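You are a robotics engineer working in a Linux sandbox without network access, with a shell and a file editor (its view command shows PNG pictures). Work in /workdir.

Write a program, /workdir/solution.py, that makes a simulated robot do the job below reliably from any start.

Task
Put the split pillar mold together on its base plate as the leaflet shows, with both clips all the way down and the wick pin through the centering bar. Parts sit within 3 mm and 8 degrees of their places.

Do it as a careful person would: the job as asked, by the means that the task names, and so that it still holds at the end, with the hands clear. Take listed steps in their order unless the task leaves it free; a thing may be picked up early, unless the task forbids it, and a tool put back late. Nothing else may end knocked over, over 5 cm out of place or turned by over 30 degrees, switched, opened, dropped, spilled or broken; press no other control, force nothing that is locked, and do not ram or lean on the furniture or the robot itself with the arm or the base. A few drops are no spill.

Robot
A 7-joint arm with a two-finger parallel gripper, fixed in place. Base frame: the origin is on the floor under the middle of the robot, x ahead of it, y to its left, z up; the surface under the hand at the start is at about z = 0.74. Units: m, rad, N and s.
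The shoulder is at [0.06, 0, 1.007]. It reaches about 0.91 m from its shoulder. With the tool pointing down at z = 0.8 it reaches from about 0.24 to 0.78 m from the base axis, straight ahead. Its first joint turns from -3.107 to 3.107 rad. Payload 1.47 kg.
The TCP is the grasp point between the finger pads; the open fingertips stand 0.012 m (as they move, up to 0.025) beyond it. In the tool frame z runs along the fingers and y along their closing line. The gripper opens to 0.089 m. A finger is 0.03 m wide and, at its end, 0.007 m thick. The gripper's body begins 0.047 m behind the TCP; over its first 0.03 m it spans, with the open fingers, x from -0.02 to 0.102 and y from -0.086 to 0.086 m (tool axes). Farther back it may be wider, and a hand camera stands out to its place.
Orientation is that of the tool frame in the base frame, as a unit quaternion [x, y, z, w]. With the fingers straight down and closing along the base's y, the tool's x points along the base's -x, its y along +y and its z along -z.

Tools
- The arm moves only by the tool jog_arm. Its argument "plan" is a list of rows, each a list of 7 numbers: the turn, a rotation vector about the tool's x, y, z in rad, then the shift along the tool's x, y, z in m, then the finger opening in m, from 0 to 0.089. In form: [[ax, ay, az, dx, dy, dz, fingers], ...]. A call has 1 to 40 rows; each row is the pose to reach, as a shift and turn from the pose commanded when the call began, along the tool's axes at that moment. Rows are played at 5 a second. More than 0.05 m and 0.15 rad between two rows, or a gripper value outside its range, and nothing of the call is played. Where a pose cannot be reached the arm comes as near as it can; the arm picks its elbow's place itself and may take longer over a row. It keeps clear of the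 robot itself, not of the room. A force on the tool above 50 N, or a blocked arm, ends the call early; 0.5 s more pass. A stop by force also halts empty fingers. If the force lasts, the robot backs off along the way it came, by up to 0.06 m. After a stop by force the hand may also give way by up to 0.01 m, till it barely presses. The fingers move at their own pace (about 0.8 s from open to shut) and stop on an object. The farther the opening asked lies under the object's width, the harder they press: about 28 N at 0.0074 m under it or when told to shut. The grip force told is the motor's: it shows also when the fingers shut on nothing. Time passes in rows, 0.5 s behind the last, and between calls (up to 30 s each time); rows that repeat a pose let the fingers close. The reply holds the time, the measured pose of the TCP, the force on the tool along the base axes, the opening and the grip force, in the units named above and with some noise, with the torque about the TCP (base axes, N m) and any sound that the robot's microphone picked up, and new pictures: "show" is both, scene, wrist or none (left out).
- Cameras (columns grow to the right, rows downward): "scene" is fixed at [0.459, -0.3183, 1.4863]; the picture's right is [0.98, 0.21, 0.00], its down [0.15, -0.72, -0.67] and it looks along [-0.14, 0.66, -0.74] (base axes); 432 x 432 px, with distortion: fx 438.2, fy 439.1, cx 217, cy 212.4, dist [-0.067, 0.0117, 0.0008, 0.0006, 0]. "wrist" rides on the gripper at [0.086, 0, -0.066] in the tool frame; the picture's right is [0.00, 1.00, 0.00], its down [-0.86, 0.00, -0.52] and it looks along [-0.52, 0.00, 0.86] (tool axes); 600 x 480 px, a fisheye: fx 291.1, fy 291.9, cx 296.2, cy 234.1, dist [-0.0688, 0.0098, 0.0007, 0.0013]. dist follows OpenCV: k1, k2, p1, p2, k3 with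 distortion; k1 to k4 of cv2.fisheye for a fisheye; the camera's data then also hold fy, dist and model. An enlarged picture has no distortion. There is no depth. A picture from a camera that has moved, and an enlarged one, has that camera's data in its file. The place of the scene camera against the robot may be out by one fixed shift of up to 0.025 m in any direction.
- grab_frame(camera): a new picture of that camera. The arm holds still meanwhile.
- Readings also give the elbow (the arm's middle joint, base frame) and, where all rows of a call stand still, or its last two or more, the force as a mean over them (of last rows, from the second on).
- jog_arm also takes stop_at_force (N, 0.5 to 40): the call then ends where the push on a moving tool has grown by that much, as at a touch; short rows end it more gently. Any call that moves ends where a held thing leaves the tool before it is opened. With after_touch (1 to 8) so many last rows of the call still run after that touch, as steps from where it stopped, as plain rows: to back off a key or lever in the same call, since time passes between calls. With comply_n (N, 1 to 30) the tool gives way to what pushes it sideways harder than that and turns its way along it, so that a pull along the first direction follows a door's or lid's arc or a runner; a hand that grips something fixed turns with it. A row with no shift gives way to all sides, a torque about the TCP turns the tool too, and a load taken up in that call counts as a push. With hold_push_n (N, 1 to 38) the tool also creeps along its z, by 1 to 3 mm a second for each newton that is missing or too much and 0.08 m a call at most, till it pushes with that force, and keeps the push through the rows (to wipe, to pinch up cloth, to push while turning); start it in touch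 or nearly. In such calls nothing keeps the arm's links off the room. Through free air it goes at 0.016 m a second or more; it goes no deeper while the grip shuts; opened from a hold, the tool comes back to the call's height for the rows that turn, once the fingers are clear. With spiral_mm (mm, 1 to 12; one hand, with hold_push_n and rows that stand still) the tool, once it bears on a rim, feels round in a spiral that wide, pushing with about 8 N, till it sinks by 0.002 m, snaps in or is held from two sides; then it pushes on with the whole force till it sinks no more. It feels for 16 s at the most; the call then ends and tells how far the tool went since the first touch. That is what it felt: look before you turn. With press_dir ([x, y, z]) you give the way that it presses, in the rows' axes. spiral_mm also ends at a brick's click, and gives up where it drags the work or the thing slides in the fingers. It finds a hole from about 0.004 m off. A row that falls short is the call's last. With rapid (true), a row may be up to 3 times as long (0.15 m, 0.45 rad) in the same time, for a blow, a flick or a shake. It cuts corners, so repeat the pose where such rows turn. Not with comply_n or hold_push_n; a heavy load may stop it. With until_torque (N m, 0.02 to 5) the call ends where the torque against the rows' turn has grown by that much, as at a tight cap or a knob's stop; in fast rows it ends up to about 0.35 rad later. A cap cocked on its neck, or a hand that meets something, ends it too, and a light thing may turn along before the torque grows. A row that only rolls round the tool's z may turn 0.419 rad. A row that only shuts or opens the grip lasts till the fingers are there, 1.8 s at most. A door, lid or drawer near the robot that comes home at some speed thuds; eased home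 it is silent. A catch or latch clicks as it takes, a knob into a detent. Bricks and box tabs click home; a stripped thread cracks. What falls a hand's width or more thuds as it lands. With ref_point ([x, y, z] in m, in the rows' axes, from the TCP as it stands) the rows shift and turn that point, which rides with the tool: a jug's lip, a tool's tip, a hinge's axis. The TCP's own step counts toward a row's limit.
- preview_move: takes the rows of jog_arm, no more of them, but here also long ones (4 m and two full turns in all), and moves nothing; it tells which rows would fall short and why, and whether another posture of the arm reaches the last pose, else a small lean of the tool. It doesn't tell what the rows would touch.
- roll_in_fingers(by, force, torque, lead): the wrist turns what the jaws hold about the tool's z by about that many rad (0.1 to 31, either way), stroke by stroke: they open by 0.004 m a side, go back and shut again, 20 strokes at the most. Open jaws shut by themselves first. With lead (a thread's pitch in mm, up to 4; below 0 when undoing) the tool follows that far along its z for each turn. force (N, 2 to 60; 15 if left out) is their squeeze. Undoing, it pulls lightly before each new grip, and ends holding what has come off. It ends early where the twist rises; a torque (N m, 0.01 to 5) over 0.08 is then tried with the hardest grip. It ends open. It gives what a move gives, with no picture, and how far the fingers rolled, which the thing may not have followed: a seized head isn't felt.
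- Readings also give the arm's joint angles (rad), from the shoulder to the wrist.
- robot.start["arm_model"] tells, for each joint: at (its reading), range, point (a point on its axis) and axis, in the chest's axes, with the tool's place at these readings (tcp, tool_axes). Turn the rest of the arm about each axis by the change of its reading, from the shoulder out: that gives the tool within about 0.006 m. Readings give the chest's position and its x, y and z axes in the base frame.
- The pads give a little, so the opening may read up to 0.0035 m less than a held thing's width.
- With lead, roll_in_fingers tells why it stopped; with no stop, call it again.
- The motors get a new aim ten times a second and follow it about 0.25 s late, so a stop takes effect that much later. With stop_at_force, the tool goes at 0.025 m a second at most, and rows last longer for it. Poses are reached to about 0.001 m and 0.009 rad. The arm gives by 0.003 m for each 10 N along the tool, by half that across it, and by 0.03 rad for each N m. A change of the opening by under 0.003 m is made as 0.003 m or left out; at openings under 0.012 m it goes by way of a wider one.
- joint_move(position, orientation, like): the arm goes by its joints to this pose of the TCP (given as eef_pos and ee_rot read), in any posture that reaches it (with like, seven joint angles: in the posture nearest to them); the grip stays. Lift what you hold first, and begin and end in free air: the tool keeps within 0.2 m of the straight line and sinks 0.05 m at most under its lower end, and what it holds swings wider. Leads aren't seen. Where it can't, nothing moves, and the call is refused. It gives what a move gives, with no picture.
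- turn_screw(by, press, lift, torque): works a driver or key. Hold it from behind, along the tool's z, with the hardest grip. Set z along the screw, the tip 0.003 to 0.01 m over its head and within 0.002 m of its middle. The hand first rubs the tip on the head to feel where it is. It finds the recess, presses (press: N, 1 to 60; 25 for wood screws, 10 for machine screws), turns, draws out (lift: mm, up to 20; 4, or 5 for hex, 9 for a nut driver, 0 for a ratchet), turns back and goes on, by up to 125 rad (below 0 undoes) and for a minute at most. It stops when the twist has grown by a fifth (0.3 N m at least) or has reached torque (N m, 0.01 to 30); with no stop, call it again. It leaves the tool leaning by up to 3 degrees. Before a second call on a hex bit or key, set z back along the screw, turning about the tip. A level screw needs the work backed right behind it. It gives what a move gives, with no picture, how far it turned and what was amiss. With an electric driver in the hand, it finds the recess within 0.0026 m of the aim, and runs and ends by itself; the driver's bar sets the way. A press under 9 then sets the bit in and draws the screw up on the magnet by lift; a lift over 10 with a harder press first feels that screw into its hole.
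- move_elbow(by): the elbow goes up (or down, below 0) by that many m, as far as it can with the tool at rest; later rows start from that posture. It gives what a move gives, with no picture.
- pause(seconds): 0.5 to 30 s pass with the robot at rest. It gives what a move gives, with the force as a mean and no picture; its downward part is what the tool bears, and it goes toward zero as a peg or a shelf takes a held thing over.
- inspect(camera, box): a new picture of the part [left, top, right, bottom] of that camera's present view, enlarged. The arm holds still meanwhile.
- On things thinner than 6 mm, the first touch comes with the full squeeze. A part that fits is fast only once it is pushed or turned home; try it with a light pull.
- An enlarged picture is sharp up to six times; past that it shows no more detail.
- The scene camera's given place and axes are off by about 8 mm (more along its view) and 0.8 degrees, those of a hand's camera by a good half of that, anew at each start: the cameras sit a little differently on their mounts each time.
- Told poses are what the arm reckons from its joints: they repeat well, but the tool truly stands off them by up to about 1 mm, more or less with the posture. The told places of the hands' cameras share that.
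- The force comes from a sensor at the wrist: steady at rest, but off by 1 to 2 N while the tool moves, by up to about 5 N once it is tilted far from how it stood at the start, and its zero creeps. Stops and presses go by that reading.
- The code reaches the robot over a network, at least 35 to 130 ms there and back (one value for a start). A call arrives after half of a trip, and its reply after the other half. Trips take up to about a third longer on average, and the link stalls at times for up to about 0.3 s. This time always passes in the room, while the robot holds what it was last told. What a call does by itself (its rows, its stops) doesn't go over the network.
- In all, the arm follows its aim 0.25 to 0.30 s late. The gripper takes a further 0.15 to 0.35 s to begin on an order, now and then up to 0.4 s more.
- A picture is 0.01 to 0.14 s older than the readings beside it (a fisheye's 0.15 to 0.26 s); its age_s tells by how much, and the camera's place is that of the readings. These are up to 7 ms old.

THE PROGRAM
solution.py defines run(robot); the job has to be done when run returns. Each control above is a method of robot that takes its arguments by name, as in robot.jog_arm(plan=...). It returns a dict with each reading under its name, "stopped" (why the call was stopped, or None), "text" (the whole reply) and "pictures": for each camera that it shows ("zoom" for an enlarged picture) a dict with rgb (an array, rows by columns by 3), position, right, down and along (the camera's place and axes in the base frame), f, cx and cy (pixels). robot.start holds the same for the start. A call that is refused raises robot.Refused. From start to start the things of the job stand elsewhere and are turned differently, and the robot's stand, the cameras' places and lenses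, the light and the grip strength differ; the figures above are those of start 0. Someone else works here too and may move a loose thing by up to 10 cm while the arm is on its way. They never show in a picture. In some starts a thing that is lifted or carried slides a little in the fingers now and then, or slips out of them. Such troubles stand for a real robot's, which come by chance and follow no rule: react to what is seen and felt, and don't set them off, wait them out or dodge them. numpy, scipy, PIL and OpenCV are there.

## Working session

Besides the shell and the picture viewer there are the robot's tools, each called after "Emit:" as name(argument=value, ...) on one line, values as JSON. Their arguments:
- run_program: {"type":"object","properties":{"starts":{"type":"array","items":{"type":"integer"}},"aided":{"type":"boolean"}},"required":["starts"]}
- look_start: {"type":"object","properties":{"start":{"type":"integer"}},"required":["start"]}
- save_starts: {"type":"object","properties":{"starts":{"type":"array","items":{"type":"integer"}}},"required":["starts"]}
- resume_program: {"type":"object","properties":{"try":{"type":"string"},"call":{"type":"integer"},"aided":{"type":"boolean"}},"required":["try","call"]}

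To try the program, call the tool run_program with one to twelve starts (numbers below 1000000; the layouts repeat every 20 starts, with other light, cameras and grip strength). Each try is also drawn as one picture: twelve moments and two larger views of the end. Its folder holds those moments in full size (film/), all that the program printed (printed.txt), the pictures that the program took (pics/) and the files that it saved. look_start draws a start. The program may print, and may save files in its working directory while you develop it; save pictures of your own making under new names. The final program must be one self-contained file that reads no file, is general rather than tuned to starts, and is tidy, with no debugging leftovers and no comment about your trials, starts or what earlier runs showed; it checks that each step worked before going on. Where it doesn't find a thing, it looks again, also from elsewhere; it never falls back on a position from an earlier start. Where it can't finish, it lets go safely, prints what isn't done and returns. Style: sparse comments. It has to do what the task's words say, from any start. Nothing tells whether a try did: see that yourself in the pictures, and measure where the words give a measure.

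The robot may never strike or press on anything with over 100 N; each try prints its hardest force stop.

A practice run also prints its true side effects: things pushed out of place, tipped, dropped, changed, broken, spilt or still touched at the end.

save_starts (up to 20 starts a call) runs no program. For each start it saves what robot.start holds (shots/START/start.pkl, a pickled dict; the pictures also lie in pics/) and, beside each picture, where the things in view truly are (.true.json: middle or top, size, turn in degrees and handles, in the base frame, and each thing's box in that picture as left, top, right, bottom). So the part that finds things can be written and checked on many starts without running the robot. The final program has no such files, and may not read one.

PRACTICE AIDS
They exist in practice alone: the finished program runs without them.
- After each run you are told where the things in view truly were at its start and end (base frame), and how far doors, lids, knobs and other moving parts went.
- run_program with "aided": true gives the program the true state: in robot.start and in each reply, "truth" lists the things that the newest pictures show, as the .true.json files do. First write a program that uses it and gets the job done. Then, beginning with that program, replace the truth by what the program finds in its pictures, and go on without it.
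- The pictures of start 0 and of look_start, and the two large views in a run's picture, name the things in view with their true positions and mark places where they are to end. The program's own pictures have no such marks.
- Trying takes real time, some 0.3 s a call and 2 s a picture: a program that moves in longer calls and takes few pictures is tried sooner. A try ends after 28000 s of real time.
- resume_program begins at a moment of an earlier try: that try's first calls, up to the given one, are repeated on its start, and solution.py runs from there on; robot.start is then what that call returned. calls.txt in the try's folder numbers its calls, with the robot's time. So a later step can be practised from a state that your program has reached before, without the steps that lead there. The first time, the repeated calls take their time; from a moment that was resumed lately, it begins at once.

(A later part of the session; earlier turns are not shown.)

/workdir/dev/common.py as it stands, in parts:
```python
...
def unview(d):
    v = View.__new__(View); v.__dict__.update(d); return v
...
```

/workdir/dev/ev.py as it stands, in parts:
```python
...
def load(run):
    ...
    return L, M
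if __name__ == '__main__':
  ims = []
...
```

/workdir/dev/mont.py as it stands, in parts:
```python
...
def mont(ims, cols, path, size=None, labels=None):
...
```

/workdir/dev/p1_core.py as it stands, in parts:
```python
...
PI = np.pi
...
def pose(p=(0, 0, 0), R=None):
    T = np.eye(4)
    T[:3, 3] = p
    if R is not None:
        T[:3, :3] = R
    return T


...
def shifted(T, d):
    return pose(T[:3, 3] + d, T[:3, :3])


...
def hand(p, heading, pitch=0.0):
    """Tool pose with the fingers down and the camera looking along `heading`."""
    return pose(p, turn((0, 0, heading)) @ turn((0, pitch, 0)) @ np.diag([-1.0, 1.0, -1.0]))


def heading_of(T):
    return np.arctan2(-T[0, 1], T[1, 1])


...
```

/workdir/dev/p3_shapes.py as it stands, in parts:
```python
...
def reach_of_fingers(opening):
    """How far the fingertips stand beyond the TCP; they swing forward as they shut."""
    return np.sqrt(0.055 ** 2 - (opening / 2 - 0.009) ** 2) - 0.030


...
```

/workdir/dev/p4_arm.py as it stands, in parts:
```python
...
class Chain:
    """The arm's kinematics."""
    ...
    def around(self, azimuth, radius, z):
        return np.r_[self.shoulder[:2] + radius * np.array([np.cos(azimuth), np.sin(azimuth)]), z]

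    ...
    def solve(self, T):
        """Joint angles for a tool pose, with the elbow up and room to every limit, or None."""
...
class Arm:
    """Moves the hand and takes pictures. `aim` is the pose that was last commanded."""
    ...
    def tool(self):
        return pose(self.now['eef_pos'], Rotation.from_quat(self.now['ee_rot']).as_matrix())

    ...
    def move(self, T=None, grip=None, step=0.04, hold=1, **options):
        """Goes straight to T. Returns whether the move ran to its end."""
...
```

```bash
cd /workdir/runs; for k in 35 29 23; do echo == $k; grep -v "see_held True\|see seal True\|detect" 013_start$k/trace.txt | head -50; done
```

```text
== 35
   22 calibrate [  2.   -3.6 -26.8   5.1   0.3  -8.7  -6.1   2.8   9.9] #18 0.79/1104
   41 choose ---- seal cost 0.0 lean 0.0 roll 0.00
   60 move True z 0.7720 F [0.1, 0.0, 0.5] o 0.0560  
   72 see base plate True [479.2 384.2 740. ] 43.1 #24 0.68/110 0.68/110
   74 move False z 0.7888 F [0.4, -0.2, 0.2] o 0.0392 stopped in row 11: the force on the tool changed by as much as was ask 
   82 move False z 0.7936 F [-0.4, -0.9, 1.5] o 0.0000 stopped in row 23: the force on the tool passed its limit at 75 N (the 
   92 see base plate True [478.8 383.8 740. ] 43.0 #25 0.71/160 0.71/160
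   91 inspect_seat seal [ 1.4  0.1  2.8 -0.1  0.4  0.2] #26 0.86/98 0.87/98
   96 move False z 0.7935 F [-1.4, -1.1, 2.6] o 0.0000 stopped in row 29: the force on the tool changed by as much as was ask 
   92 press press seal 40
  107 see base plate True [479.1 383.8 740. ] 43.0 #27 0.63/160 0.63/160
  106 inspect_seat seal [ 1.4 -0.2  3.3 -0.1  0.4  0.2] #28 0.86/98 0.86/98
   67 place NOT PLACED seal
  107 choose ---- seal cost 0.0 lean 0.0 roll 0.00
  114 move True z 0.7879 F [0.1, -0.2, 0.0] o 0.0557  
  124 see base plate True [479.5 383.9 740. ] 43.1 #34 0.59/109 0.59/109
  125 move False z 0.7916 F [-0.7, -0.5, 0.4] o 0.0392 stopped in row 11: the force on the tool changed by as much as was ask 
  133 move False z 0.7935 F [-2.3, -2.6, 6.9] o 0.0000 stopped in row 23: the force on the tool changed by as much as was ask 
  144 see base plate True [479.1 383.6 740. ] 43.1 #35 0.66/160 0.66/160
  143 inspect_seat seal [ 1.2 -0.6  2.9 -0.2  0.3  0.1] #36 0.87/98 0.87/98
  147 move False z 0.7934 F [-1.8, -1.6, 4.5] o 0.0000 stopped in row 29: the force on the tool changed by as much as was ask 
  144 press press seal 40
  158 see base plate True [478.8 383.5 740. ] 43.1 #37 0.62/160 0.62/160
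  157 inspect_seat seal [ 1.2 -0.7  3.1 -0.2  0.2  0.1] #38 0.87/98 0.87/98
  121 place NOT PLACED seal
  158 choose ---- seal cost 0.0 lean 0.0 roll 0.00
  165 move True z 0.7876 F [0.0, -0.2, 0.4] o 0.0560  
  174 see base plate True [479.2 383.7 740. ] 43.2 #44 0.65/109 0.65/109
  175 move False z 0.7908 F [-0.1, -0.2, 0.7] o 0.0392 stopped in row 11: the force on the tool changed by as much as was ask 
  184 move False z 0.7934 F [-1.7, -1.1, 3.8] o 0.0000 stopped in row 25: the force on the tool changed by as much as was ask 
  195 see base plate True [479.  383.5 740. ] 43.1 #45 0.66/160 0.66/160
  194 inspect_seat seal [ 1.1 -0.4  2.8 -0.2  0.1  0. ] #46 0.87/98 0.87/98
  198 move False z 0.7936 F [-1.6, -1.6, 4.0] o 0.0000 stopped in row 29: the force on the tool changed by as much as was ask 
  195 press press seal 40
  209 see base plate True [478.9 383.4 740. ] 43.2 #47 0.57/160 0.58/160
  208 inspect_seat seal [ 1.1 -0.5  3.1 -0.2  0.2 -0. ] #48 0.87/98 0.87/98
  172 place NOT PLACED seal
  209 choose ---- seal cost 0.0 lean 0.0 roll 0.00
  216 move True z 0.7875 F [0.2, -0.2, 0.3] o 0.0557  
  225 see base plate True [479.2 383.8 740. ] 43.3 #54 0.61/110 0.61/110
  226 move False z 0.7905 F [-0.1, 0.0, 0.8] o 0.0392 stopped in row 12: the force on the tool changed by as much as was ask 
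  236 move False z 0.7935 F [-1.6, -1.5, 4.2] o 0.0000 stopped in row 24: the force on the tool changed by as much as was ask 
  246 see base plate True [479.1 383.9 740. ] 43.2 #55 0.55/160 0.55/160
  245 inspect_seat seal [ 1.  -0.9  3.  -0.2  0.1  0.1] #56 0.87/98 0.87/98
  250 move False z 0.7934 F [-1.8, -1.5, 4.5] o 0.0000 stopped in row 29: the force on the tool changed by as much as was ask 
  246 press press seal 40
  261 see base plate True [479.1 383.7 740. ] 43.2 #57 0.60/160 0.60/160
  260 inspect_seat seal [ 1.2 -0.7  3.  -0.1  0.1  0.2] #58 0.87/98 0.87/98
  223 place NOT PLACED seal
  261 choose ---- seal cost 0.0 lean 0.0 roll 0.00
== 29
   20 calibrate [ 0.3  1.   6.7 -0.4  1.5 -1.5  2.2 -2.2  0.9] #18 0.71/1128
   39 choose ---- seal cost 0.1 lean 0.0 roll 0.00
   56 see seal unseen seal [450.1 142.4 740. ] 2.1 #20 0.03/98 0.04/98
   57 find_again again seal
   66 choose ---- seal cost 0.3 lean 0.0 roll 0.00
   73 move True z 0.7723 F [0.0, 0.3, 0.0] o 0.0559  
   88 see base plate True [ 611.  -308.9  740. ] 85.9 #28 0.68/115 0.68/115
   90 move True z 0.7884 F [-2.4, 1.5, 7.0] o 0.0392  
   99 move False z 0.7931 F [-2.2, 1.2, 3.8] o 0.0000 stopped in row 26: the force on the tool changed by as much as was ask 
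  110 see base plate True [ 610.9 -308.7  740. ] 85.8 #29 0.61/160 0.61/160
  109 inspect_seat seal [ 0.9  0.8  2.9 -0.5  0.5  0.1] #30 0.84/98 0.84/98
  113 move False z 0.7931 F [-1.4, 1.0, 3.4] o 0.0000 stopped in row 29: the force on the tool changed by as much as was ask 
  110 press press seal 40
  125 see base plate True [ 611.  -308.9  740. ] 85.8 #31 0.62/160 0.62/160
  124 inspect_seat seal [ 0.9  0.7  2.8 -0.5  0.4  0.1] #32 0.84/98 0.84/98
   81 place NOT PLACED seal
  125 choose ---- seal cost 0.1 lean 0.0 roll 0.00
  137 move True z 0.7876 F [-0.1, 0.1, 0.0] o 0.0559  
  146 see base plate True [ 611.3 -309.2  740. ] 85.7 #38 0.69/122 0.69/122
  148 move True z 0.7915 F [-3.8, 2.1, 8.0] o 0.0392  
  157 move False z 0.7932 F [-1.3, 0.6, 3.0] o 0.0000 stopped in row 27: the force on the tool changed by as much as was ask 
  168 see base plate True [ 610.9 -309.   740. ] 85.8 #39 0.62/160 0.62/160
  167 inspect_seat seal [-0.5 -0.9  3.  -0.  -0.3  0.1] #40 0.88/98 0.88/98
  172 move False z 0.7933 F [-2.1, 1.4, 3.7] o 0.0000 stopped in row 32: the force on the tool changed by as much as was ask 
  168 press press seal 40
  184 see base plate True [ 611.2 -309.2  740. ] 85.8 #41 0.62/160 0.62/160
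  183 inspect_seat seal [-0.4 -0.9  3.  -0.1 -0.3  0.1] #42 0.88/98 0.88/98
  144 place NOT PLACED seal
  184 choose ---- seal cost 0.1 lean 0.0 roll 0.00
  192 move True z 0.7882 F [-0.3, 0.3, 0.2] o 0.0559  
  201 see base plate True [ 610.8 -309.2  740. ] 85.9 #48 0.69/116 0.69/116
  203 move True z 0.7914 F [-4.3, 2.7, 7.9] o 0.0397  
  212 move False z 0.7931 F [-2.1, 1.0, 3.3] o 0.0000 stopped in row 23: the force on the tool passed its limit at 62 N (the 
  223 see base plate True [ 610.8 -309.2  740. ] 85.8 #49 0.63/160 0.63/160
  222 inspect_seat seal [ 0.2 -1.   2.9 -0.   0.1 -0.1] #50 0.86/98 0.86/98
  226 move False z 0.7930 F [-2.1, 1.3, 3.6] o 0.0000 stopped in row 32: the force on the tool changed by as much as was ask 
  223 press press seal 40
  238 see base plate True [ 610.8 -309.1  740. ] 85.9 #51 0.61/160 0.61/160
  237 inspect_seat seal [ 0.2 -1.1  3.  -0.   0.1 -0. ] #52 0.85/98 0.85/98
  199 place NOT PLACED seal
  238 choose ---- seal cost 0.2 lean 0.0 roll 0.00
  250 move True z 0.7880 F [0.1, 0.1, -0.4] o 0.0556  
  262 see base plate True [ 610.5 -308.5  740. ] 85.8 #58 0.67/117 0.67/117
  263 move True z 0.7915 F [-2.1, 1.1, 5.7] o 0.0397  
  273 move False z 0.7933 F [-1.4, 1.0, 3.7] o 0.0000 stopped in row 27: the force on the tool changed by as much as was ask 
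  284 see base plate True [ 610.6 -308.6  740. ] 85.8 #59 0.61/160 0.61/160
  282 inspect_seat seal [ 0.1  0.8  3.1 -0.2 -0.1 -0. ] #60 0.84/98 0.84/98
  287 move False z 0.7932 F [-1.9, 1.3, 3.6] o 0.0000 stopped in row 32: the force on the tool changed by as much as was ask 
  284 press press seal 40
  299 see base plate True [ 610.6 -308.7  740. ] 85.8 #61 0.60/160 0.60/160
== 23
   26 calibrate [ 1.5  3.8  4.7  0.2 -1.4 -6.1  5.2 -3.4 -1.2] #18 0.77/1243
   46 choose ---- seal cost 0.0 lean 0.0 roll 0.00
   66 move True z 0.7719 F [-0.1, 0.1, 0.1] o 0.0562  
   78 see base plate True [368.6 425.4 740. ] 160.4 #24 0.80/110 0.80/110
   79 move False z 0.7882 F [-0.1, 0.1, 0.6] o 0.0392 stopped in row 11: the force on the tool changed by as much as was ask 
   89 move False z 0.7946 F [0.2, 0.1, 0.0] o 0.0000 stopped in row 22: the force on the tool changed by as much as was ask 
  100 see base plate True [368.4 424.9 740. ] 160.4 #25 0.64/160 0.64/160
   98 inspect_seat seal [ 1.2 -0.1  2.8 -0.2  0.1 -0.2] #26 0.86/98 0.86/98
  103 move False z 0.7929 F [-1.7, -2.2, 4.9] o 0.0000 stopped in row 29: the force on the tool changed by as much as was ask 
  100 press press seal 40
  115 see base plate True [368.5 425.5 740. ] 160.4 #27 0.62/160 0.62/160
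  114 inspect_seat seal [ 1.2 -0.1  2.9 -0.1  0.2 -0.2] #28 0.86/98 0.86/98
   74 place NOT PLACED seal
  115 choose ---- seal cost 0.0 lean 0.0 roll 0.00
  123 move True z 0.7872 F [0.2, 0.2, 0.0] o 0.0562  
  129 move False z 0.9533 F [0.0, 0.2, 0.1] o 0.0000 stopped in row 5: the held thing left the tool; the commanded pose is  {'heard': 'thud'}
  131 see_held NOT HELD seal o 0.0000 at [-1.9 -0.  34.4] tilt [0.5 0.1] #31 0.80/77
  135 find_again again seal
  131 place NOT PLACED seal
  142 choose ---- seal cost 0.0 lean 0.0 roll 0.00
  147 see seal unseen seal [363.2 389.  740. ] -3.7 #34 0.05/98 0.24/88
jump refused it found no way there; nothing moved [-0.175, -0.442, -0.005, 2.412, -0.007, 0.632, 0.003] [-0.6 -0.8 -0.   2.6 -0.   0.7  0. ]
  179 travel TRAVEL FAILED [ 366.7 -224.5 1060. ] 143.8 None
jump refused it found no way there; nothing moved [-0.333, -0.206, -0.024, 1.967, -0.003, 1.375, 0.005] [-0.6 -0.8 -0.   2.6 -0.   0.7  0. ]
  182 travel TRAVEL FAILED [ 366.7 -224.5 1060. ] 143.8 None
jump refused it found no way there; nothing moved [1.73, -0.754, 0.031, 2.616, 0.04, 0.74, -0.031] [ 2.1 -0.8  0.   2.6  0.   0.7 -0. ]
  203 travel TRAVEL FAILED [-120.9  334.2 1060. ] -61.5 None
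jump refused it found no way there; nothing moved [1.731, -0.206, 0.098, 1.963, 0.021, 1.377, -0.017] [ 2.1 -0.8  0.   2.6  0.   0.7 -0. ]
  205 travel TRAVEL FAILED [-120.9  334.2 1060. ] -61.5 None
```

```bash
cd /workdir/runs; grep -n "limit" 013_start37/trace.txt 013_start35/trace.txt 013_start29/trace.txt| cut -c1-200; sed -n 48,75p 013_start37/calls.txt | cut -c1-200; tail -12 013_start35/trace.txt; python3 - <<'E'
import pickle
s=pickle.load(open('/workdir/shots/0/start.pkl','rb')); print(s['arm_model']['range'])
E
```

```text
013_start37/trace.txt:57:  202 move False z 0.7934 F [-1.0, -1.6, 2.2] o 0.0000 stopped in row 25: the force on the tool passed its limit at 89 N (the 
013_start35/trace.txt:20:   82 move False z 0.7936 F [-0.4, -0.9, 1.5] o 0.0000 stopped in row 23: the force on the tool passed its limit at 75 N (the 
013_start35/trace.txt:88:  287 move False z 0.7934 F [-0.7, -0.8, 2.5] o 0.0000 stopped in row 23: the force on the tool passed its limit at 56 N (the 
013_start29/trace.txt:59:  212 move False z 0.7931 F [-2.1, 1.0, 3.3] o 0.0000 stopped in row 23: the force on the tool passed its limit at 62 N (the 
48 59.8 s jog_arm
49 59.9 s inspect
50 61.5 s jog_arm
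51 61.6 s inspect
52 62.9 s jog_arm
53 64.7 s jog_arm
54 66.7 s jog_arm
55 66.8 s inspect
56 68.6 s jog_arm
57 70.4 s jog_arm
58 71.7 s joint_move
59 71.7 s inspect
60 74.0 s jog_arm
61 74.0 s inspect
62 74.1 s inspect
63 75.2 s jog_arm
64 77.9 s jog_arm
65 80.4 s jog_arm
66 81.8 s jog_arm
67 83.2 s jog_arm
68 84.6 s jog_arm
69 90.0 s jog_arm
70 91.8 s jog_arm
71 93.8 s jog_arm
72 94.8 s jog_arm
73 94.8 s inspect
74 94.9 s inspect
75 96.5 s jog_arm
  275 place NOT PLACED seal
  311 choose ---- seal cost 0.0 lean 0.0 roll 0.00
  315 see seal True [480.1 383.  756. ] -1.1 #69 0.87/98 0.87/98
  317 see seal True [480.4 382.9 756. ] -2.2 #70 0.87/96 0.87/96
  318 move True z 0.7878 F [-0.4, -0.2, 0.6] o 0.0557  
  322 see_held True o 0.0392 at [-1.6 -0.3 34.4] tilt [0.7 0.1] #71 0.83/76
  325 see_held True o 0.0392 at [-2.2 -0.4 35. ] tilt [1.1 0.2] #72 0.84/77
  325 move False z 0.8061 F [0.2, -0.3, 0.6] o 0.0000 stopped in row 7: the held thing left the tool; the commanded pose is  
  327 see_held NOT HELD seal o 0.0000 at [-2.2 -0.4 35. ] tilt [1.1 0.2] #72 0.84/77
  339 detect seal [478.1 383.7 740. ] -4.8
  331 find_again again seal
  325 place NOT PLACED seal
[[-3.05433, 3.05433], [-2.02458, 2.05949], [-3.05433, 3.05433], [-0.05236, 3.15905], [-3.05433, 3.05433], [-1.65806, 3.10669], [-3.05433, 3.05433]]
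```

```bash
cd /workdir/dev; cat > sv.py <<'E'
# show views of a run: sv.py run n1 n2 ... [m]
from common import *
def load(run):
    out=[]
    for d in pickle.load(open(glob.glob(f'/workdir/runs/{run}*/views.pkl')[0],'rb')):
        d['rgb']=cv2.imdecode(d['rgb'],1); out.append(unview(d))
    return out
if __name__=='__main__':
    V=load(sys.argv[1]); marks='m' in sys.argv; ims=[]
    for n in sys.argv[2:]:
        if n=='m': continue
        v=V[int(n)]; im=v.rgb.copy()
        if marks and getattr(v,'marks',None):
            s,uv,h=max(v.marks,key=lambda m:m[0])
            for p,q in zip(uv,h): cv2.circle(im,(int(p[0]*16),int(p[1]*16)),20,(0,255,0) if q>0.3 else (255,0,255),-1,cv2.LINE_AA,4)
        cv2.putText(im,n,(5,25),0,0.8,(255,255,0),2); ims.append(im)
    mont(ims,min(len(ims),3),'/workdir/view/a.png',480)
E
cat mont.py; python3 sv.py 013_start23 28 30 31 32 33 34 m
```

```text
import cv2, numpy as np
def mont(ims, cols, path, size=None, labels=None):
    ims=[i.copy() for i in ims]
    if size: ims=[cv2.resize(i,size,interpolation=cv2.INTER_AREA) for i in ims]
    h=max(i.shape[0] for i in ims); w=max(i.shape[1] for i in ims)
    rows=(len(ims)+cols-1)//cols
    out=np.zeros((rows*h,cols*w,3),np.uint8)
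    for k,i in enumerate(ims):
        if i.ndim==2: i=np.dstack([i]*3)
        if labels: 
            i=np.ascontiguousarray(i); cv2.putText(i,str(labels[k]),(4,18),0,0.6,(255,255,0),2)
        out[k//cols*h:k//cols*h+i.shape[0],k%cols*w:k%cols*w+i.shape[1]]=i
    cv2.imwrite(path,out[...,::-1])Traceback (most recent call last):
  File "/workdir/dev/sv.py", line 17, in <module>
    mont(ims,min(len(ims),3),'/workdir/view/a.png',480)
    ~~~~^^^^^^^^^^^^^^^^^^^^^^^^^^^^^^^^^^^^^^^^^^^^^^^
  File "/workdir/dev/mont.py", line 4, in mont
    if size: ims=[cv2.resize(i,size,interpolation=cv2.INTER_AREA) for i in ims]
                  ~~~~~~~~~~^^^^^^^^^^^^^^^^^^^^^^^^^^^^^^^^^^^^^
cv2.error: OpenCV(4.12.0) :-1: error: (-5:Bad argument) in function 'resize'
> Overload resolution failed:
>  - Can't parse 'dsize'. Input argument doesn't provide sequence protocol
>  - Can't parse 'dsize'. Input argument doesn't provide sequence protocol
```

View /workdir/view/a.png

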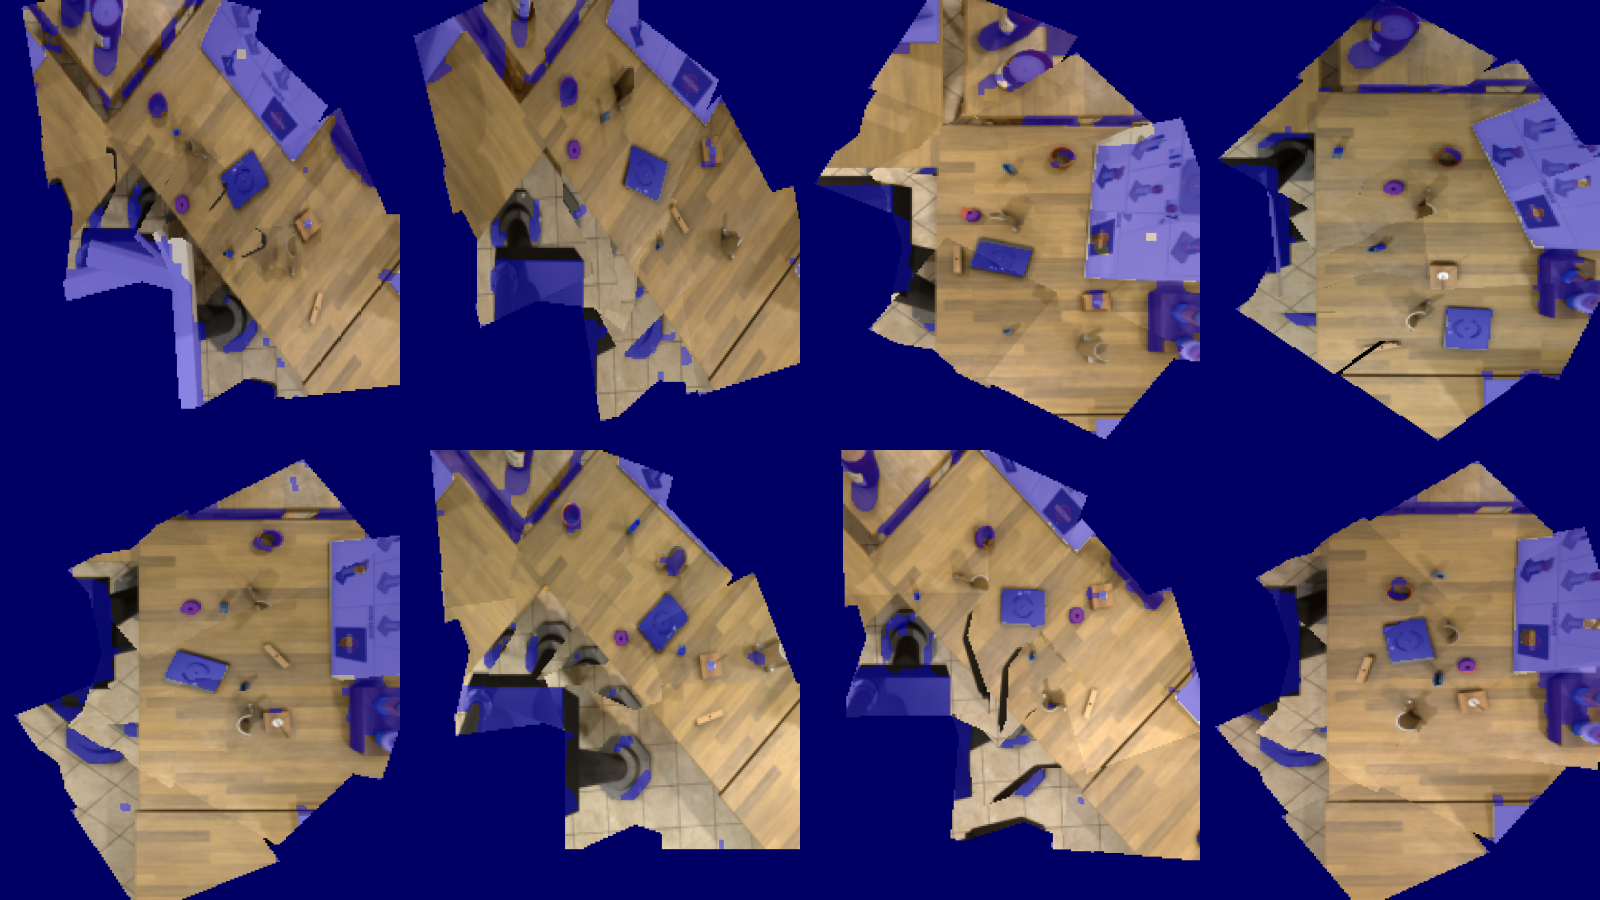

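```bash
cd /workdir/dev; sed -i "s/a.png',480)/a.png',(400,400))/" sv.py; python3 sv.py 013_start23 28 30 31 32 33 34 m
```

```text
(no output)
```

View /workdir/view/a.png

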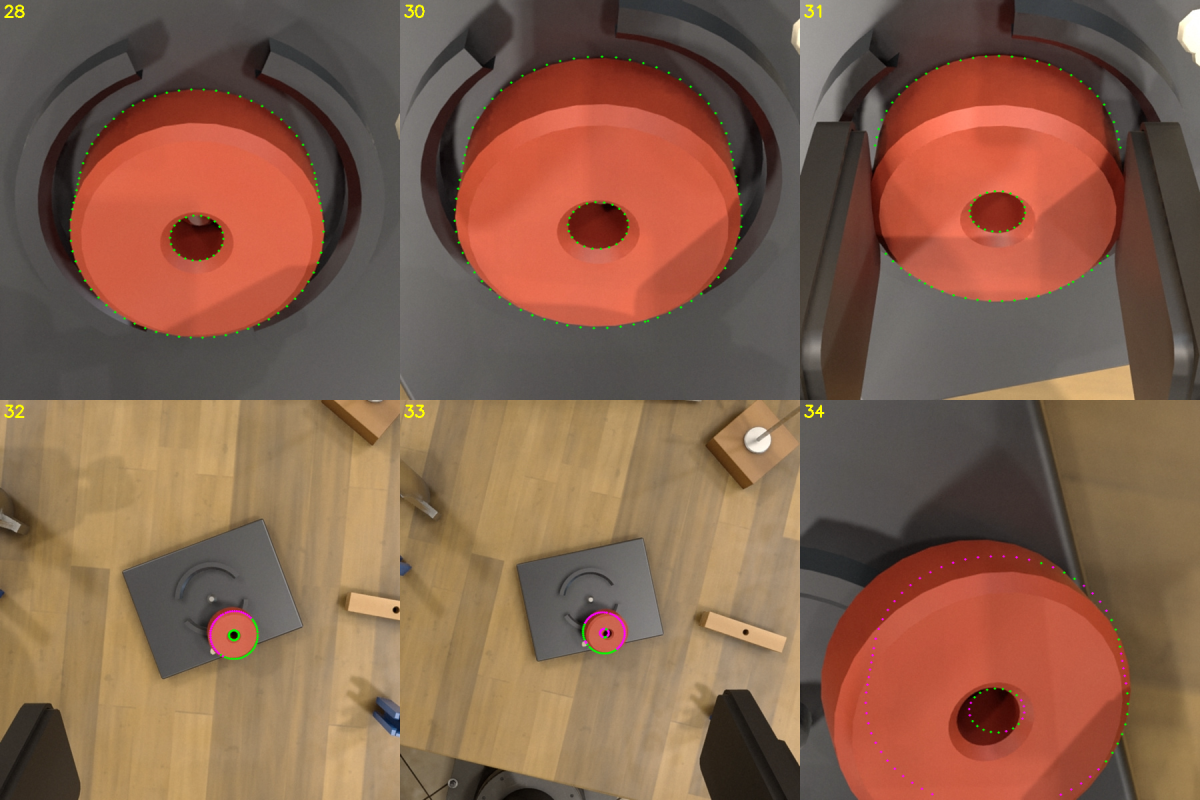

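```bash
cd /workdir; cat > solution.py <<'E'
import numpy as np
def run(robot):
    r = robot.start; print(list(r.keys())); print(r['eef_pos'], r['ft_force'], r['opening'])
    for k in range(22):
        r = robot.jog_arm(plan=[[0,0,0,0,0,0.0007,0]]*2)
        print(k, 'z %.4f' % r['eef_pos'][2], r['ft_force'], r['opening'], r['finger_force'], r['stopped'], r.get('heard'))
        if r['stopped'] or r['ft_force'][2] > 44: break
E
```

```text
(no output)
```

Emit:
resume_program(try="013_start37", call=64)

```text
start 37: the program ran to its end; ended at 93 s after 15 calls; force stops 1, the hardest at 50 N; side effects: pm base is still touched; pm seal is still touched; picture: runs/014_start37/film.png
truly, at the start (base frame, m): mold base plate middle [0.378, 0.412, 0.75], turned 177.0 degrees; mold seal middle [0.538, 0.384, 0.748], turned 92.0 degrees; wick pin middle [0.609, 0.436, 0.82], turned -82.0 degrees; mold half middle [0.211, 0.491, 0.79], turned -26.0 degrees; mold half middle [0.469, 0.141, 0.79], turned 145.0 degrees; mold clip middle [0.408, 0.278, 0.769], turned -72.0 degrees; mold clip middle [0.061, 0.449, 0.769], turned -177.0 degrees; pouring collar middle [0.262, 0.604, 0.754], turned 150.0 degrees; centering bar middle [0.578, 0.14, 0.748], turned 70.0 degrees; wick pin holder middle [0.609, 0.436, 0.751], turned -82.0 degrees
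truly, at the end (base frame, m): mold base plate middle [0.378, 0.412, 0.75], turned 177.0 degrees; mold seal middle [0.378, 0.413, 0.761], turned 108.0 degrees; wick pin middle [0.609, 0.436, 0.82], turned -82.0 degrees; mold half middle [0.211, 0.491, 0.79], turned -26.0 degrees; mold half middle [0.469, 0.141, 0.79], turned 145.0 degrees; mold clip middle [0.408, 0.278, 0.769], turned -72.0 degrees; mold clip middle [0.061, 0.449, 0.769], turned -177.0 degrees; pouring collar middle [0.262, 0.604, 0.754], turned 150.0 degrees; centering bar middle [0.578, 0.14, 0.748], turned 70.0 degrees; wick pin holder middle [0.609, 0.436, 0.751], turned -82.0 degrees; pillar mold leaflet middle [0.455, 0.773, 0.873], turned -45.0 degrees; sample candle pair middle [0.735, 0.495, 0.834], turned 135.0 degrees
['stopped', 'text', 'clock', 'eef_pos', 'ee_rot', 'ft_force', 'moment', 'opening', 'finger_force', 'joint angles', 'elbow', "joints allow a turn about the tool's z of", 'chest position', 'chest axes', 'pictures', 'arm_model']
[0.379, 0.4132, 0.7873] [-1.7, -1.4, 7.1] 0.0391
0 z 0.7870 [-2.4, -2.1, 8.9] 0.0391 27.0 None None
1 z 0.7869 [-2.3, -2.5, 9.6] 0.0391 26.7 None None
2 z 0.7868 [-3.1, -3.1, 11.2] 0.0391 27.2 None None
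3 z 0.7868 [-3.1, -3.2, 10.8] 0.0391 26.7 None None
4 z 0.7859 [-3.3, -3.6, 12.1] 0.0391 27.0 None None
5 z 0.7859 [-4.1, -4.0, 13.1] 0.0391 26.5 None None
6 z 0.7859 [-4.0, -4.3, 13.3] 0.0391 26.4 None None
7 z 0.7858 [-4.3, -5.3, 15.2] 0.0391 26.7 None None
8 z 0.7855 [-4.9, -5.5, 16.4] 0.0391 26.7 None None
9 z 0.7854 [-5.0, -5.8, 16.8] 0.0391 26.5 None None
10 z 0.7846 [-4.9, -5.7, 17.3] 0.0391 26.9 None None
11 z 0.7837 [-4.1, -4.8, 15.7] 0.0391 26.1 None None
12 z 0.7836 [-4.6, -4.3, 16.2] 0.0391 25.9 None None
13 z 0.7836 [-5.1, -5.0, 18.5] 0.0391 26.2 None None
14 z 0.7836 [-2.0, -0.7, 0.8] 0.0391 26.4 stopped in row 2: the force on the tool passed its limit at 50 N (the readings are from after the stop); the commanded pose is now the measured one None
```

```bash
cd /workdir; sed -n 60,72p runs/013_start33/calls.txt; cat > solution.py <<'E'
import numpy as np
def run(robot):
    r = robot.start; print(r['eef_pos'], r['ft_force'], r['opening'])
    r = robot.jog_arm(plan=[[0,0,0,0,0,0.001*k,0] for k in range(1,10)], stop_at_force=3)
    print('touch', r['eef_pos'], r['ft_force'], r['moment'], r['stopped'])
    for k in range(40):
        r = robot.jog_arm(plan=[[0,0,0,0,0,0.001,0]]*2)
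        print(k, 'z %.4f' % r['eef_pos'][2], r['ft_force'], r['moment'], r['stopped'] or '', r.get('heard',''))
        if r['stopped'] or r['ft_force'][2] > 44: break
E
```

```text
60 73.3 s inspect
61 75.6 s jog_arm
62 75.6 s inspect
63 75.7 s inspect
64 76.7 s jog_arm
65 79.5 s jog_arm
66 81.3 s jog_arm
67 82.7 s jog_arm
68 84.1 s jog_arm
69 85.5 s jog_arm
70 90.1 s jog_arm
71 91.9 s jog_arm
72 94.1 s jog_arm
```

Emit:
resume_program(try="013_start33", call=69)

```text
start 33: the program ran to its end; ended at 112 s after 26 calls; force stops 1, the hardest at 52 N; side effects: pm seal is still touched; picture: runs/015_start33/film.png
truly, at the start (base frame, m): mold base plate middle [0.337, 0.358, 0.75], turned -15.0 degrees; mold seal middle [0.333, 0.532, 0.748], turned -102.0 degrees; wick pin middle [0.513, 0.417, 0.82], turned -45.0 degrees; mold half middle [0.228, 0.575, 0.79], turned -22.0 degrees; mold half middle [0.504, 0.236, 0.79], turned 146.0 degrees; mold clip middle [0.491, 0.321, 0.769], turned -69.0 degrees; mold clip middle [0.246, 0.464, 0.769], turned 151.0 degrees; pouring collar middle [0.274, 0.735, 0.754], turned 167.0 degrees; centering bar middle [0.517, 0.136, 0.748], turned 111.0 degrees
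truly, at the end (base frame, m): mold base plate middle [0.337, 0.358, 0.75], turned -15.0 degrees; mold seal middle [0.337, 0.358, 0.761], turned -111.0 degrees; wick pin middle [0.513, 0.417, 0.82], turned -45.0 degrees; mold half middle [0.228, 0.575, 0.79], turned -22.0 degrees; mold clip middle [0.491, 0.321, 0.769], turned -69.0 degrees; mold clip middle [0.246, 0.464, 0.769], turned 151.0 degrees; pouring collar middle [0.274, 0.735, 0.754], turned 167.0 degrees; centering bar middle [0.517, 0.136, 0.748], turned 111.0 degrees; wick pin holder middle [0.513, 0.417, 0.751], turned -45.0 degrees; sample candle pair middle [0.735, 0.495, 0.834], turned 135.0 degrees; pillar mold leaflet middle [0.468, 0.775, 0.873], turned -49.0 degrees
[0.3373, 0.3586, 0.7991] [0.0, -0.1, 0.1] 0.0
touch [0.3372, 0.3589, 0.7964] [-0.2, 0.1, 0.4] [-0.01, -0.03, 0.0] stopped in row 5: the force on the tool changed by as much as was asked; the commanded pose now lies on the row's line, as far along as the tool got
0 z 0.7964 [-0.3, -0.4, 2.8] [-0.01, 0.01, 0.0]  
1 z 0.7963 [-0.7, -0.6, 4.4] [-0.04, 0.0, 0.0]  
2 z 0.7962 [-1.2, -0.1, 6.1] [-0.01, 0.03, 0.0]  
3 z 0.7962 [-1.4, -0.4, 7.8] [-0.02, 0.07, 0.01]  
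4 z 0.7960 [-1.7, -0.2, 9.2] [-0.05, 0.08, 0.01]  
5 z 0.7960 [-0.5, 0.0, 9.0] [-0.02, 0.03, 0.02]  
6 z 0.7959 [-1.0, -0.6, 10.5] [-0.05, 0.04, 0.0]  
7 z 0.7957 [-3.1, -1.5, 13.5] [-0.09, 0.1, 0.0]  
8 z 0.7955 [-2.6, -2.9, 15.6] [-0.14, 0.1, 0.0]  
9 z 0.7934 [-4.5, -4.5, 14.6] [-0.18, 0.1, -0.02]  
10 z 0.7932 [-4.9, -6.2, 17.7] [-0.21, 0.09, -0.03]  
11 z 0.7931 [-5.6, -6.9, 20.1] [-0.25, 0.08, -0.04]  
12 z 0.7931 [-5.7, -6.9, 20.1] [-0.26, 0.06, -0.05]  
13 z 0.7930 [-6.3, -7.7, 22.2] [-0.29, 0.06, -0.05]  
14 z 0.7929 [-7.1, -8.7, 24.5] [-0.3, 0.04, -0.07]  
15 z 0.7929 [-7.7, -9.6, 26.6] [-0.33, 0.07, -0.07]  
16 z 0.7927 [-8.4, -10.3, 28.6] [-0.35, 0.06, -0.06]  
17 z 0.7926 [-9.0, -11.1, 31.1] [-0.39, 0.07, -0.07]  
18 z 0.7926 [-9.7, -11.9, 33.2] [-0.42, 0.09, -0.07]  
19 z 0.7926 [-10.4, -12.8, 35.2] [-0.43, 0.1, -0.09]  
20 z 0.7926 [-11.0, -13.6, 37.6] [-0.46, 0.11, -0.07]  
21 z 0.7925 [-11.8, -14.4, 39.8] [-0.47, 0.11, -0.08]  
22 z 0.7925 [-12.4, -15.3, 41.8] [-0.49, 0.13, -0.07]  
23 z 0.7925 [-13.0, -16.0, 44.0] [-0.52, 0.15, -0.06]  
24 z 0.7932 [-2.0, -2.8, 5.9] [-0.08, -0.01, -0.02] stopped in row 2: the force on the tool passed its limit at 52 N (the readings are from after the stop); the commanded pose is now the measured one
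```

```bash
cd /workdir/dev; cat > t_press.py <<'E'

import re
def run(robot):
    arm = Arm(robot); arm.grip = 0
    T0 = arm.tool; xy = T0[:2, 3].copy(); R = hand((0,0,0), heading_of(T0))[:3,:3]
    at = lambda z: pose((xy[0], xy[1], z), R)
    HOME = 0.753
    def peak():
        m = re.search(r'limit at (\d+) N', arm.now['stopped'] or ''); return '!'+m.group(1) if m else ('s' if arm.now['stopped'] else '-')
    def reseat(depth):
        arm.move(at(0.815), grip=0.056, hold=2)
        z = HOME + 0.016 - depth + reach_of_fingers(0.039)
        arm.move(at(z), step=0.01); arm.move(grip=0, hold=3)
        arm.move(at(z + 0.02), step=0.005)
        if arm.opening < 0.03: raise GiveUp
        arm.move(at(z + 0.005), step=0.005)
        return z
    def probe():
        arm.move(at(0.802), grip=0.02, hold=2)
        arm.move(at(0.78), step=0.001, stop_at_force=4)
        return (arm.tool[2, 3] - reach_of_fingers(0.02) - HOME - 0.016) * 1e3
    arm.move(grip=0.056, hold=3)
    try:
      for name in METHODS:
        out = []
        for k in range(N):
            if name[0] == 'grip':
                z = reseat(name[1])
                arm.move(at(z - 0.018), step=name[2], stop_at_force=name[3]); p = peak(); zz = (arm.tool[2,3]-z)*1e3
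                arm.move(grip=0.056, hold=3); arm.move(at(0.81))
                out.append('%s %.1f/%.1f' % (p, zz, probe())); continue
            z = reseat(0.008)
            arm.move(at(z - 0.002), step=0.002, stop_at_force=5)
            arm.move(grip=0.056, hold=3); arm.move(at(0.81)); o = name[1]
            top = HOME + 0.016 + reach_of_fingers(o)
            arm.move(at(top + 0.006), grip=o, hold=3)
            if name[0] == 'tips':
                arm.move(at(top - 0.022), step=name[2], stop_at_force=name[3]); p = peak()
            elif name[0] == 'plain':
                arm.move(at(top - name[3]), step=name[2]); p = peak() + 'F%.0f' % arm.now['ft_force'][2]
            else:
                arm.move(at(top - 0.002), step=0.001, stop_at_force=3)
                arm.move(hold=10, hold_push_n=name[3]); p = peak() + 'F%.0f' % arm.now['ft_force'][2]; arm.aim = arm.tool
            out.append('%s %.1f' % (p, (arm.tool[2, 3] - top) * 1e3))
        print(name, ' | '.join(out))
    except GiveUp: print('dropped', name, out)
N = 8
METHODS = [('tips', 0.0, 0.001, 30), ('tips', 0.02, 0.001, 30), ('plain', 0.02, 0.001, 0.016), ('push', 0.02, 0, 30), ('grip', 0.006, 0.001, 30)]
E
cat p1_core.py p2_fit.py p3_shapes.py p4_arm.py t_press.py > ../solution.py
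```

```text
(no output)
```

Emit:
resume_program(try="013_start37", call=64)

```text
start 37: the program crashed; ended at 78 s after 0 calls; force stops 0; side effects: pm seal is still touched; picture: runs/016_start37/film.png
truly, at the start (base frame, m): mold base plate middle [0.378, 0.412, 0.75], turned 177.0 degrees; mold seal middle [0.538, 0.384, 0.748], turned 92.0 degrees; wick pin middle [0.609, 0.436, 0.82], turned -82.0 degrees; mold half middle [0.211, 0.491, 0.79], turned -26.0 degrees; mold half middle [0.469, 0.141, 0.79], turned 145.0 degrees; mold clip middle [0.408, 0.278, 0.769], turned -72.0 degrees; mold clip middle [0.061, 0.449, 0.769], turned -177.0 degrees; pouring collar middle [0.262, 0.604, 0.754], turned 150.0 degrees; centering bar middle [0.578, 0.14, 0.748], turned 70.0 degrees; wick pin holder middle [0.609, 0.436, 0.751], turned -82.0 degrees
truly, at the end (base frame, m): mold base plate middle [0.378, 0.412, 0.75], turned 177.0 degrees; mold seal middle [0.379, 0.413, 0.763], turned 110.0 degrees; wick pin middle [0.609, 0.436, 0.82], turned -82.0 degrees; mold half middle [0.211, 0.491, 0.79], turned -26.0 degrees; mold half middle [0.469, 0.141, 0.79], turned 145.0 degrees; mold clip middle [0.408, 0.278, 0.769], turned -72.0 degrees; mold clip middle [0.061, 0.449, 0.769], turned -177.0 degrees; pouring collar middle [0.262, 0.604, 0.754], turned 150.0 degrees; centering bar middle [0.578, 0.14, 0.748], turned 70.0 degrees; wick pin holder middle [0.609, 0.436, 0.751], turned -82.0 degrees; pillar mold leaflet middle [0.455, 0.773, 0.873], turned -45.0 degrees; sample candle pair middle [0.735, 0.495, 0.834], turned 135.0 degrees
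Traceback (most recent call last):
  File "solution.py", line 582, in run
    arm = Arm(robot); arm.grip = 0
  File "solution.py", line 506, in __init__
    self.lens = View(robot.start['pictures']['wrist'])
                     ~~~~~~~~~~~~~~~~~~~~~~~^^^^^^^^^
KeyError: 'wrist'
```

```bash
cd /workdir/dev; sed -i "s/^    arm = Arm(robot); arm.grip = 0/    robot.start['pictures'].update(robot.grab_frame(camera='wrist')['pictures']); arm = Arm(robot); arm.grip = 0/" t_press.py; cat p1_core.py p2_fit.py p3_shapes.py p4_arm.py t_press.py > ../solution.py
```

```text
(no output)
```

Emit:
resume_program(try="013_start37", call=64)

```text
start 37: the program ran to its end; ended at 832 s after 410 calls; force stops 15, the hardest at 119 N; side effects: pm seal is still touched; picture: runs/017_start37/film.png
truly, at the start (base frame, m): mold base plate middle [0.378, 0.412, 0.75], turned 177.0 degrees; mold seal middle [0.538, 0.384, 0.748], turned 92.0 degrees; wick pin middle [0.609, 0.436, 0.82], turned -82.0 degrees; mold half middle [0.211, 0.491, 0.79], turned -26.0 degrees; mold half middle [0.469, 0.141, 0.79], turned 145.0 degrees; mold clip middle [0.408, 0.278, 0.769], turned -72.0 degrees; mold clip middle [0.061, 0.449, 0.769], turned -177.0 degrees; pouring collar middle [0.262, 0.604, 0.754], turned 150.0 degrees; centering bar middle [0.578, 0.14, 0.748], turned 70.0 degrees; wick pin holder middle [0.609, 0.436, 0.751], turned -82.0 degrees
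truly, at the end (base frame, m): mold base plate middle [0.378, 0.409, 0.75], turned 177.0 degrees; mold seal middle [0.378, 0.411, 0.764], turned 105.0 degrees; wick pin middle [0.609, 0.436, 0.82], turned -82.0 degrees; mold half middle [0.211, 0.491, 0.79], turned -26.0 degrees; mold half middle [0.469, 0.141, 0.79], turned 145.0 degrees; mold clip middle [0.408, 0.278, 0.769], turned -72.0 degrees; mold clip middle [0.061, 0.449, 0.769], turned -177.0 degrees; pouring collar middle [0.262, 0.604, 0.754], turned 150.0 degrees; centering bar middle [0.578, 0.14, 0.748], turned 70.0 degrees; wick pin holder middle [0.609, 0.436, 0.751], turned -82.0 degrees; pillar mold leaflet middle [0.455, 0.773, 0.873], turned -45.0 degrees; sample candle pair middle [0.735, 0.495, 0.834], turned 135.0 degrees
('tips', 0.0, 0.001, 30) s 0.2 | s 2.7 | s 2.9 | s 2.9 | !50 0.3 | s 1.2 | s 0.1 | !81 0.3
('tips', 0.02, 0.001, 30) !86 0.4 | s 2.6 | s 2.5 | s 3.0 | s 3.4 | s 3.5 | s 3.2 | s 3.2
('plain', 0.02, 0.001, 0.016) -F26 -0.4 | -F27 -0.7 | -F29 -0.4 | -F28 -0.2 | -F29 -0.4 | !62F2 0.5 | -F30 -0.3 | !62F0 0.4
('push', 0.02, 0, 30) -F33 -0.4 | -F30 -0.1 | -F30 -0.4 | !119F6 0.0 | !67F2 0.2 | !60F4 0.5 | -F30 -0.7 | !77F1 0.2
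('grip', 0.006, 0.001, 30) !50 -3.4/4.4 | s -3.4/4.9 | !50 -3.5/4.8 | !50 -3.4/4.4 | !50 -3.3/4.3 | !50 -3.2/5.5 | - -3.5/4.3 | !50 -3.5/4.6
```

```bash
cd /workdir/dev; cat > t_press.py <<'E'

import re
def run(robot):
    robot.start['pictures'].update(robot.grab_frame(camera='wrist')['pictures']); arm = Arm(robot); arm.grip = 0
    T0 = arm.tool; xy = T0[:2, 3].copy(); R = hand((0,0,0), heading_of(T0))[:3,:3]
    at = lambda z: pose((xy[0], xy[1], z), R)
    HOME = 0.753
    def peak():
        m = re.search(r'limit at (\d+) N', arm.now['stopped'] or ''); return '!'+m.group(1) if m else ('s' if arm.now['stopped'] else '-')
    def reseat(depth):
        arm.move(at(0.815), grip=0.056, hold=2)
        z = HOME + 0.016 - depth + reach_of_fingers(0.039)
        arm.move(at(z), step=0.01); arm.move(grip=0, hold=3)
        arm.move(at(z + 0.02), step=0.005)
        if arm.opening < 0.03: raise GiveUp
        arm.move(at(z + 0.007), step=0.005)
        return z
    arm.move(grip=0.056, hold=3)
    try:
      for o in (0.02, 0.0):
        for k in range(5):
            z = reseat(0.008)
            arm.move(at(z - 0.002), step=0.002, stop_at_force=4)
            arm.move(grip=0.056, hold=3); arm.move(at(0.81))
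            top = HOME + 0.016 + reach_of_fingers(o)
            arm.move(at(top + 0.007), grip=o, hold=3); F0 = np.array(arm.now['ft_force'])
            arm.move(at(top - 0.004), step=0.001, stop_at_force=3)
            out = []
            for i in range(30):
                F = np.array(arm.now['ft_force']) - F0; h = (arm.tool[2, 3] - top) * 1e3
                out.append('%.1f:%.0f(%.0f)' % (h, F[2], np.hypot(*F[:2])))
                if h < 0.8 or F[2] > 40: break
                if not arm.move(shifted(arm.aim, np.r_[F[:2] / 6000, -0.001]), hold=1): out.append(peak()); break
            print(o, ' '.join(out), np.round((arm.aim - at(top))[:3, 3] * 1e3, 1))
            arm.move(at(top + 0.007))
    except GiveUp: print('dropped')
E
cat p1_core.py p2_fit.py p3_shapes.py p4_arm.py t_press.py > ../solution.py
```

```text
(no output)
```

Emit:
resume_program(try="013_start37", call=64)

```text
start 37: the program ran to its end; ended at 337 s after 198 calls; force stops 0; side effects: none; picture: runs/018_start37/film.png
truly, at the start (base frame, m): mold base plate middle [0.378, 0.412, 0.75], turned 177.0 degrees; mold seal middle [0.538, 0.384, 0.748], turned 92.0 degrees; wick pin middle [0.609, 0.436, 0.82], turned -82.0 degrees; mold half middle [0.211, 0.491, 0.79], turned -26.0 degrees; mold half middle [0.469, 0.141, 0.79], turned 145.0 degrees; mold clip middle [0.408, 0.278, 0.769], turned -72.0 degrees; mold clip middle [0.061, 0.449, 0.769], turned -177.0 degrees; pouring collar middle [0.262, 0.604, 0.754], turned 150.0 degrees; centering bar middle [0.578, 0.14, 0.748], turned 70.0 degrees; wick pin holder middle [0.609, 0.436, 0.751], turned -82.0 degrees
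truly, at the end (base frame, m): mold base plate middle [0.378, 0.412, 0.75], turned 177.0 degrees; mold seal middle [0.378, 0.412, 0.761], turned 108.0 degrees; wick pin middle [0.609, 0.436, 0.82], turned -82.0 degrees; mold half middle [0.211, 0.491, 0.79], turned -26.0 degrees; mold half middle [0.469, 0.141, 0.79], turned 145.0 degrees; mold clip middle [0.408, 0.278, 0.769], turned -72.0 degrees; mold clip middle [0.061, 0.449, 0.769], turned -177.0 degrees; pouring collar middle [0.262, 0.604, 0.754], turned 150.0 degrees; centering bar middle [0.578, 0.14, 0.748], turned 70.0 degrees; wick pin holder middle [0.609, 0.436, 0.751], turned -82.0 degrees; pillar mold leaflet middle [0.455, 0.773, 0.873], turned -45.0 degrees; sample candle pair middle [0.735, 0.495, 0.834], turned 135.0 degrees
0.02 3.1:1(0) 3.1:3(1) 3.0:5(2) 2.8:6(2) 2.6:7(2) 2.6:8(2) 1.8:8(1) 1.0:7(0) 1.0:8(1) 1.0:10(2) 0.9:11(2) 0.5:14(3) [-1.5 -1.9 -7.9]
0.02 3.1:0(0) 3.1:3(0) 2.9:4(1) 2.9:7(2) 2.9:8(3) 2.2:8(2) 1.7:8(1) 0.6:9(2) [-0.9 -1.4 -3.9]
0.02 3.8:0(0) 3.8:2(0) 3.7:4(1) 3.6:6(2) 3.5:7(2) 3.4:9(2) 3.3:9(1) 3.3:10(2) 3.1:12(3) 2.9:14(3) 0.3:11(1) [-1.9 -2.3 -6.2]
0.02 2.8:0(0) 2.8:2(0) 2.8:5(1) 2.8:6(2) 2.7:8(2) 2.2:7(1) 1.3:8(1) 0.8:8(1) 0.9:10(1) 0.8:12(2) 0.5:13(2) [-0.8 -1.7 -7.2]
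0.02 3.5:0(0) 3.4:3(0) 3.3:4(2) 3.3:6(3) 3.2:8(2) 3.1:9(2) 3.0:11(3) 2.9:10(3) 0.6:9(3) [-1.5 -1.7 -4.5]
0.0 3.5:0(0) 3.5:3(0) 3.4:4(1) 3.3:6(2) 3.2:8(3) 3.1:9(2) 3.0:9(2) 2.9:10(2) 2.8:12(3) 2.6:14(3) 0.0:10(1) [-1.5 -2.7 -6.5]
0.0 3.0:1(0) 3.0:3(0) 2.9:4(1) 2.8:6(2) 2.7:8(2) 2.2:8(2) 1.6:8(1) 0.9:8(1) 0.6:11(3) [-1.1 -1.3 -5. ]
0.0 3.0:0(0) 3.0:2(1) 2.9:4(1) 2.8:6(3) 2.7:7(1) 2.6:9(2) 2.5:9(2) 2.7:10(2) 0.7:9(3) [-1.  -1.5 -5. ]
0.0 3.2:0(0) 3.1:2(0) 3.0:4(1) 2.9:6(2) 2.9:6(2) 2.8:8(2) 2.7:9(2) 0.5:8(2) [-0.9 -0.9 -3.8]
0.0 3.1:0(1) 3.1:2(1) 3.0:3(1) 2.9:6(1) 2.3:6(1) 2.3:7(1) 1.4:7(2) 0.6:8(2) [-1.  -0.6 -3.9]
```

```bash
cd /workdir/dev; cat > e4.py <<'E'
from common import *
s=pickle.load(open('/workdir/shots/8/start.pkl','rb')); c=Chain(s)
for r in (0.16,0.18,0.2,0.22,0.26,0.3):
  for z in (0.772,0.85,0.95):
    H=hand(c.around(0.17,r,z),0.17+PI); print(r,z,c.solve(H), c.solve(hand(c.around(0.17,r,z),0.17+PI/2)) is not None)
E
python3 e4.py; python3 sv.py 013_start28 19 20 21
```

```text
0.16 0.772 None False
0.16 0.85 None False
0.16 0.95 [-1.145 -1.775  0.623  2.809  0.695  2.039 -1.101] True
0.18 0.772 None False
0.18 0.85 None False
0.18 0.95 [-0.888 -1.526  0.64   2.809  0.658  1.793 -0.858] True
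0.2 0.772 None False
0.2 0.85 None False
0.2 0.95 [-0.568 -1.229  0.54   2.809  0.506  1.519 -0.569] True
0.22 0.772 None False
0.22 0.85 None False
0.22 0.95 [ 0.169 -0.942  0.001  2.806  0.001  1.278 -0.001] True
0.26 0.772 None False
0.26 0.85 [-1.009 -1.338  1.164  2.809  1.113  1.48  -0.874] True
0.26 0.95 [ 0.169 -0.752  0.001  2.717  0.001  1.177 -0.001] True
0.3 0.772 None False
0.3 0.85 [ 0.17  -0.394  0.001  2.796  0.001  0.74  -0.   ] True
0.3 0.95 [ 0.169 -0.581  0.001  2.615  0.001  1.107 -0.001] True
```

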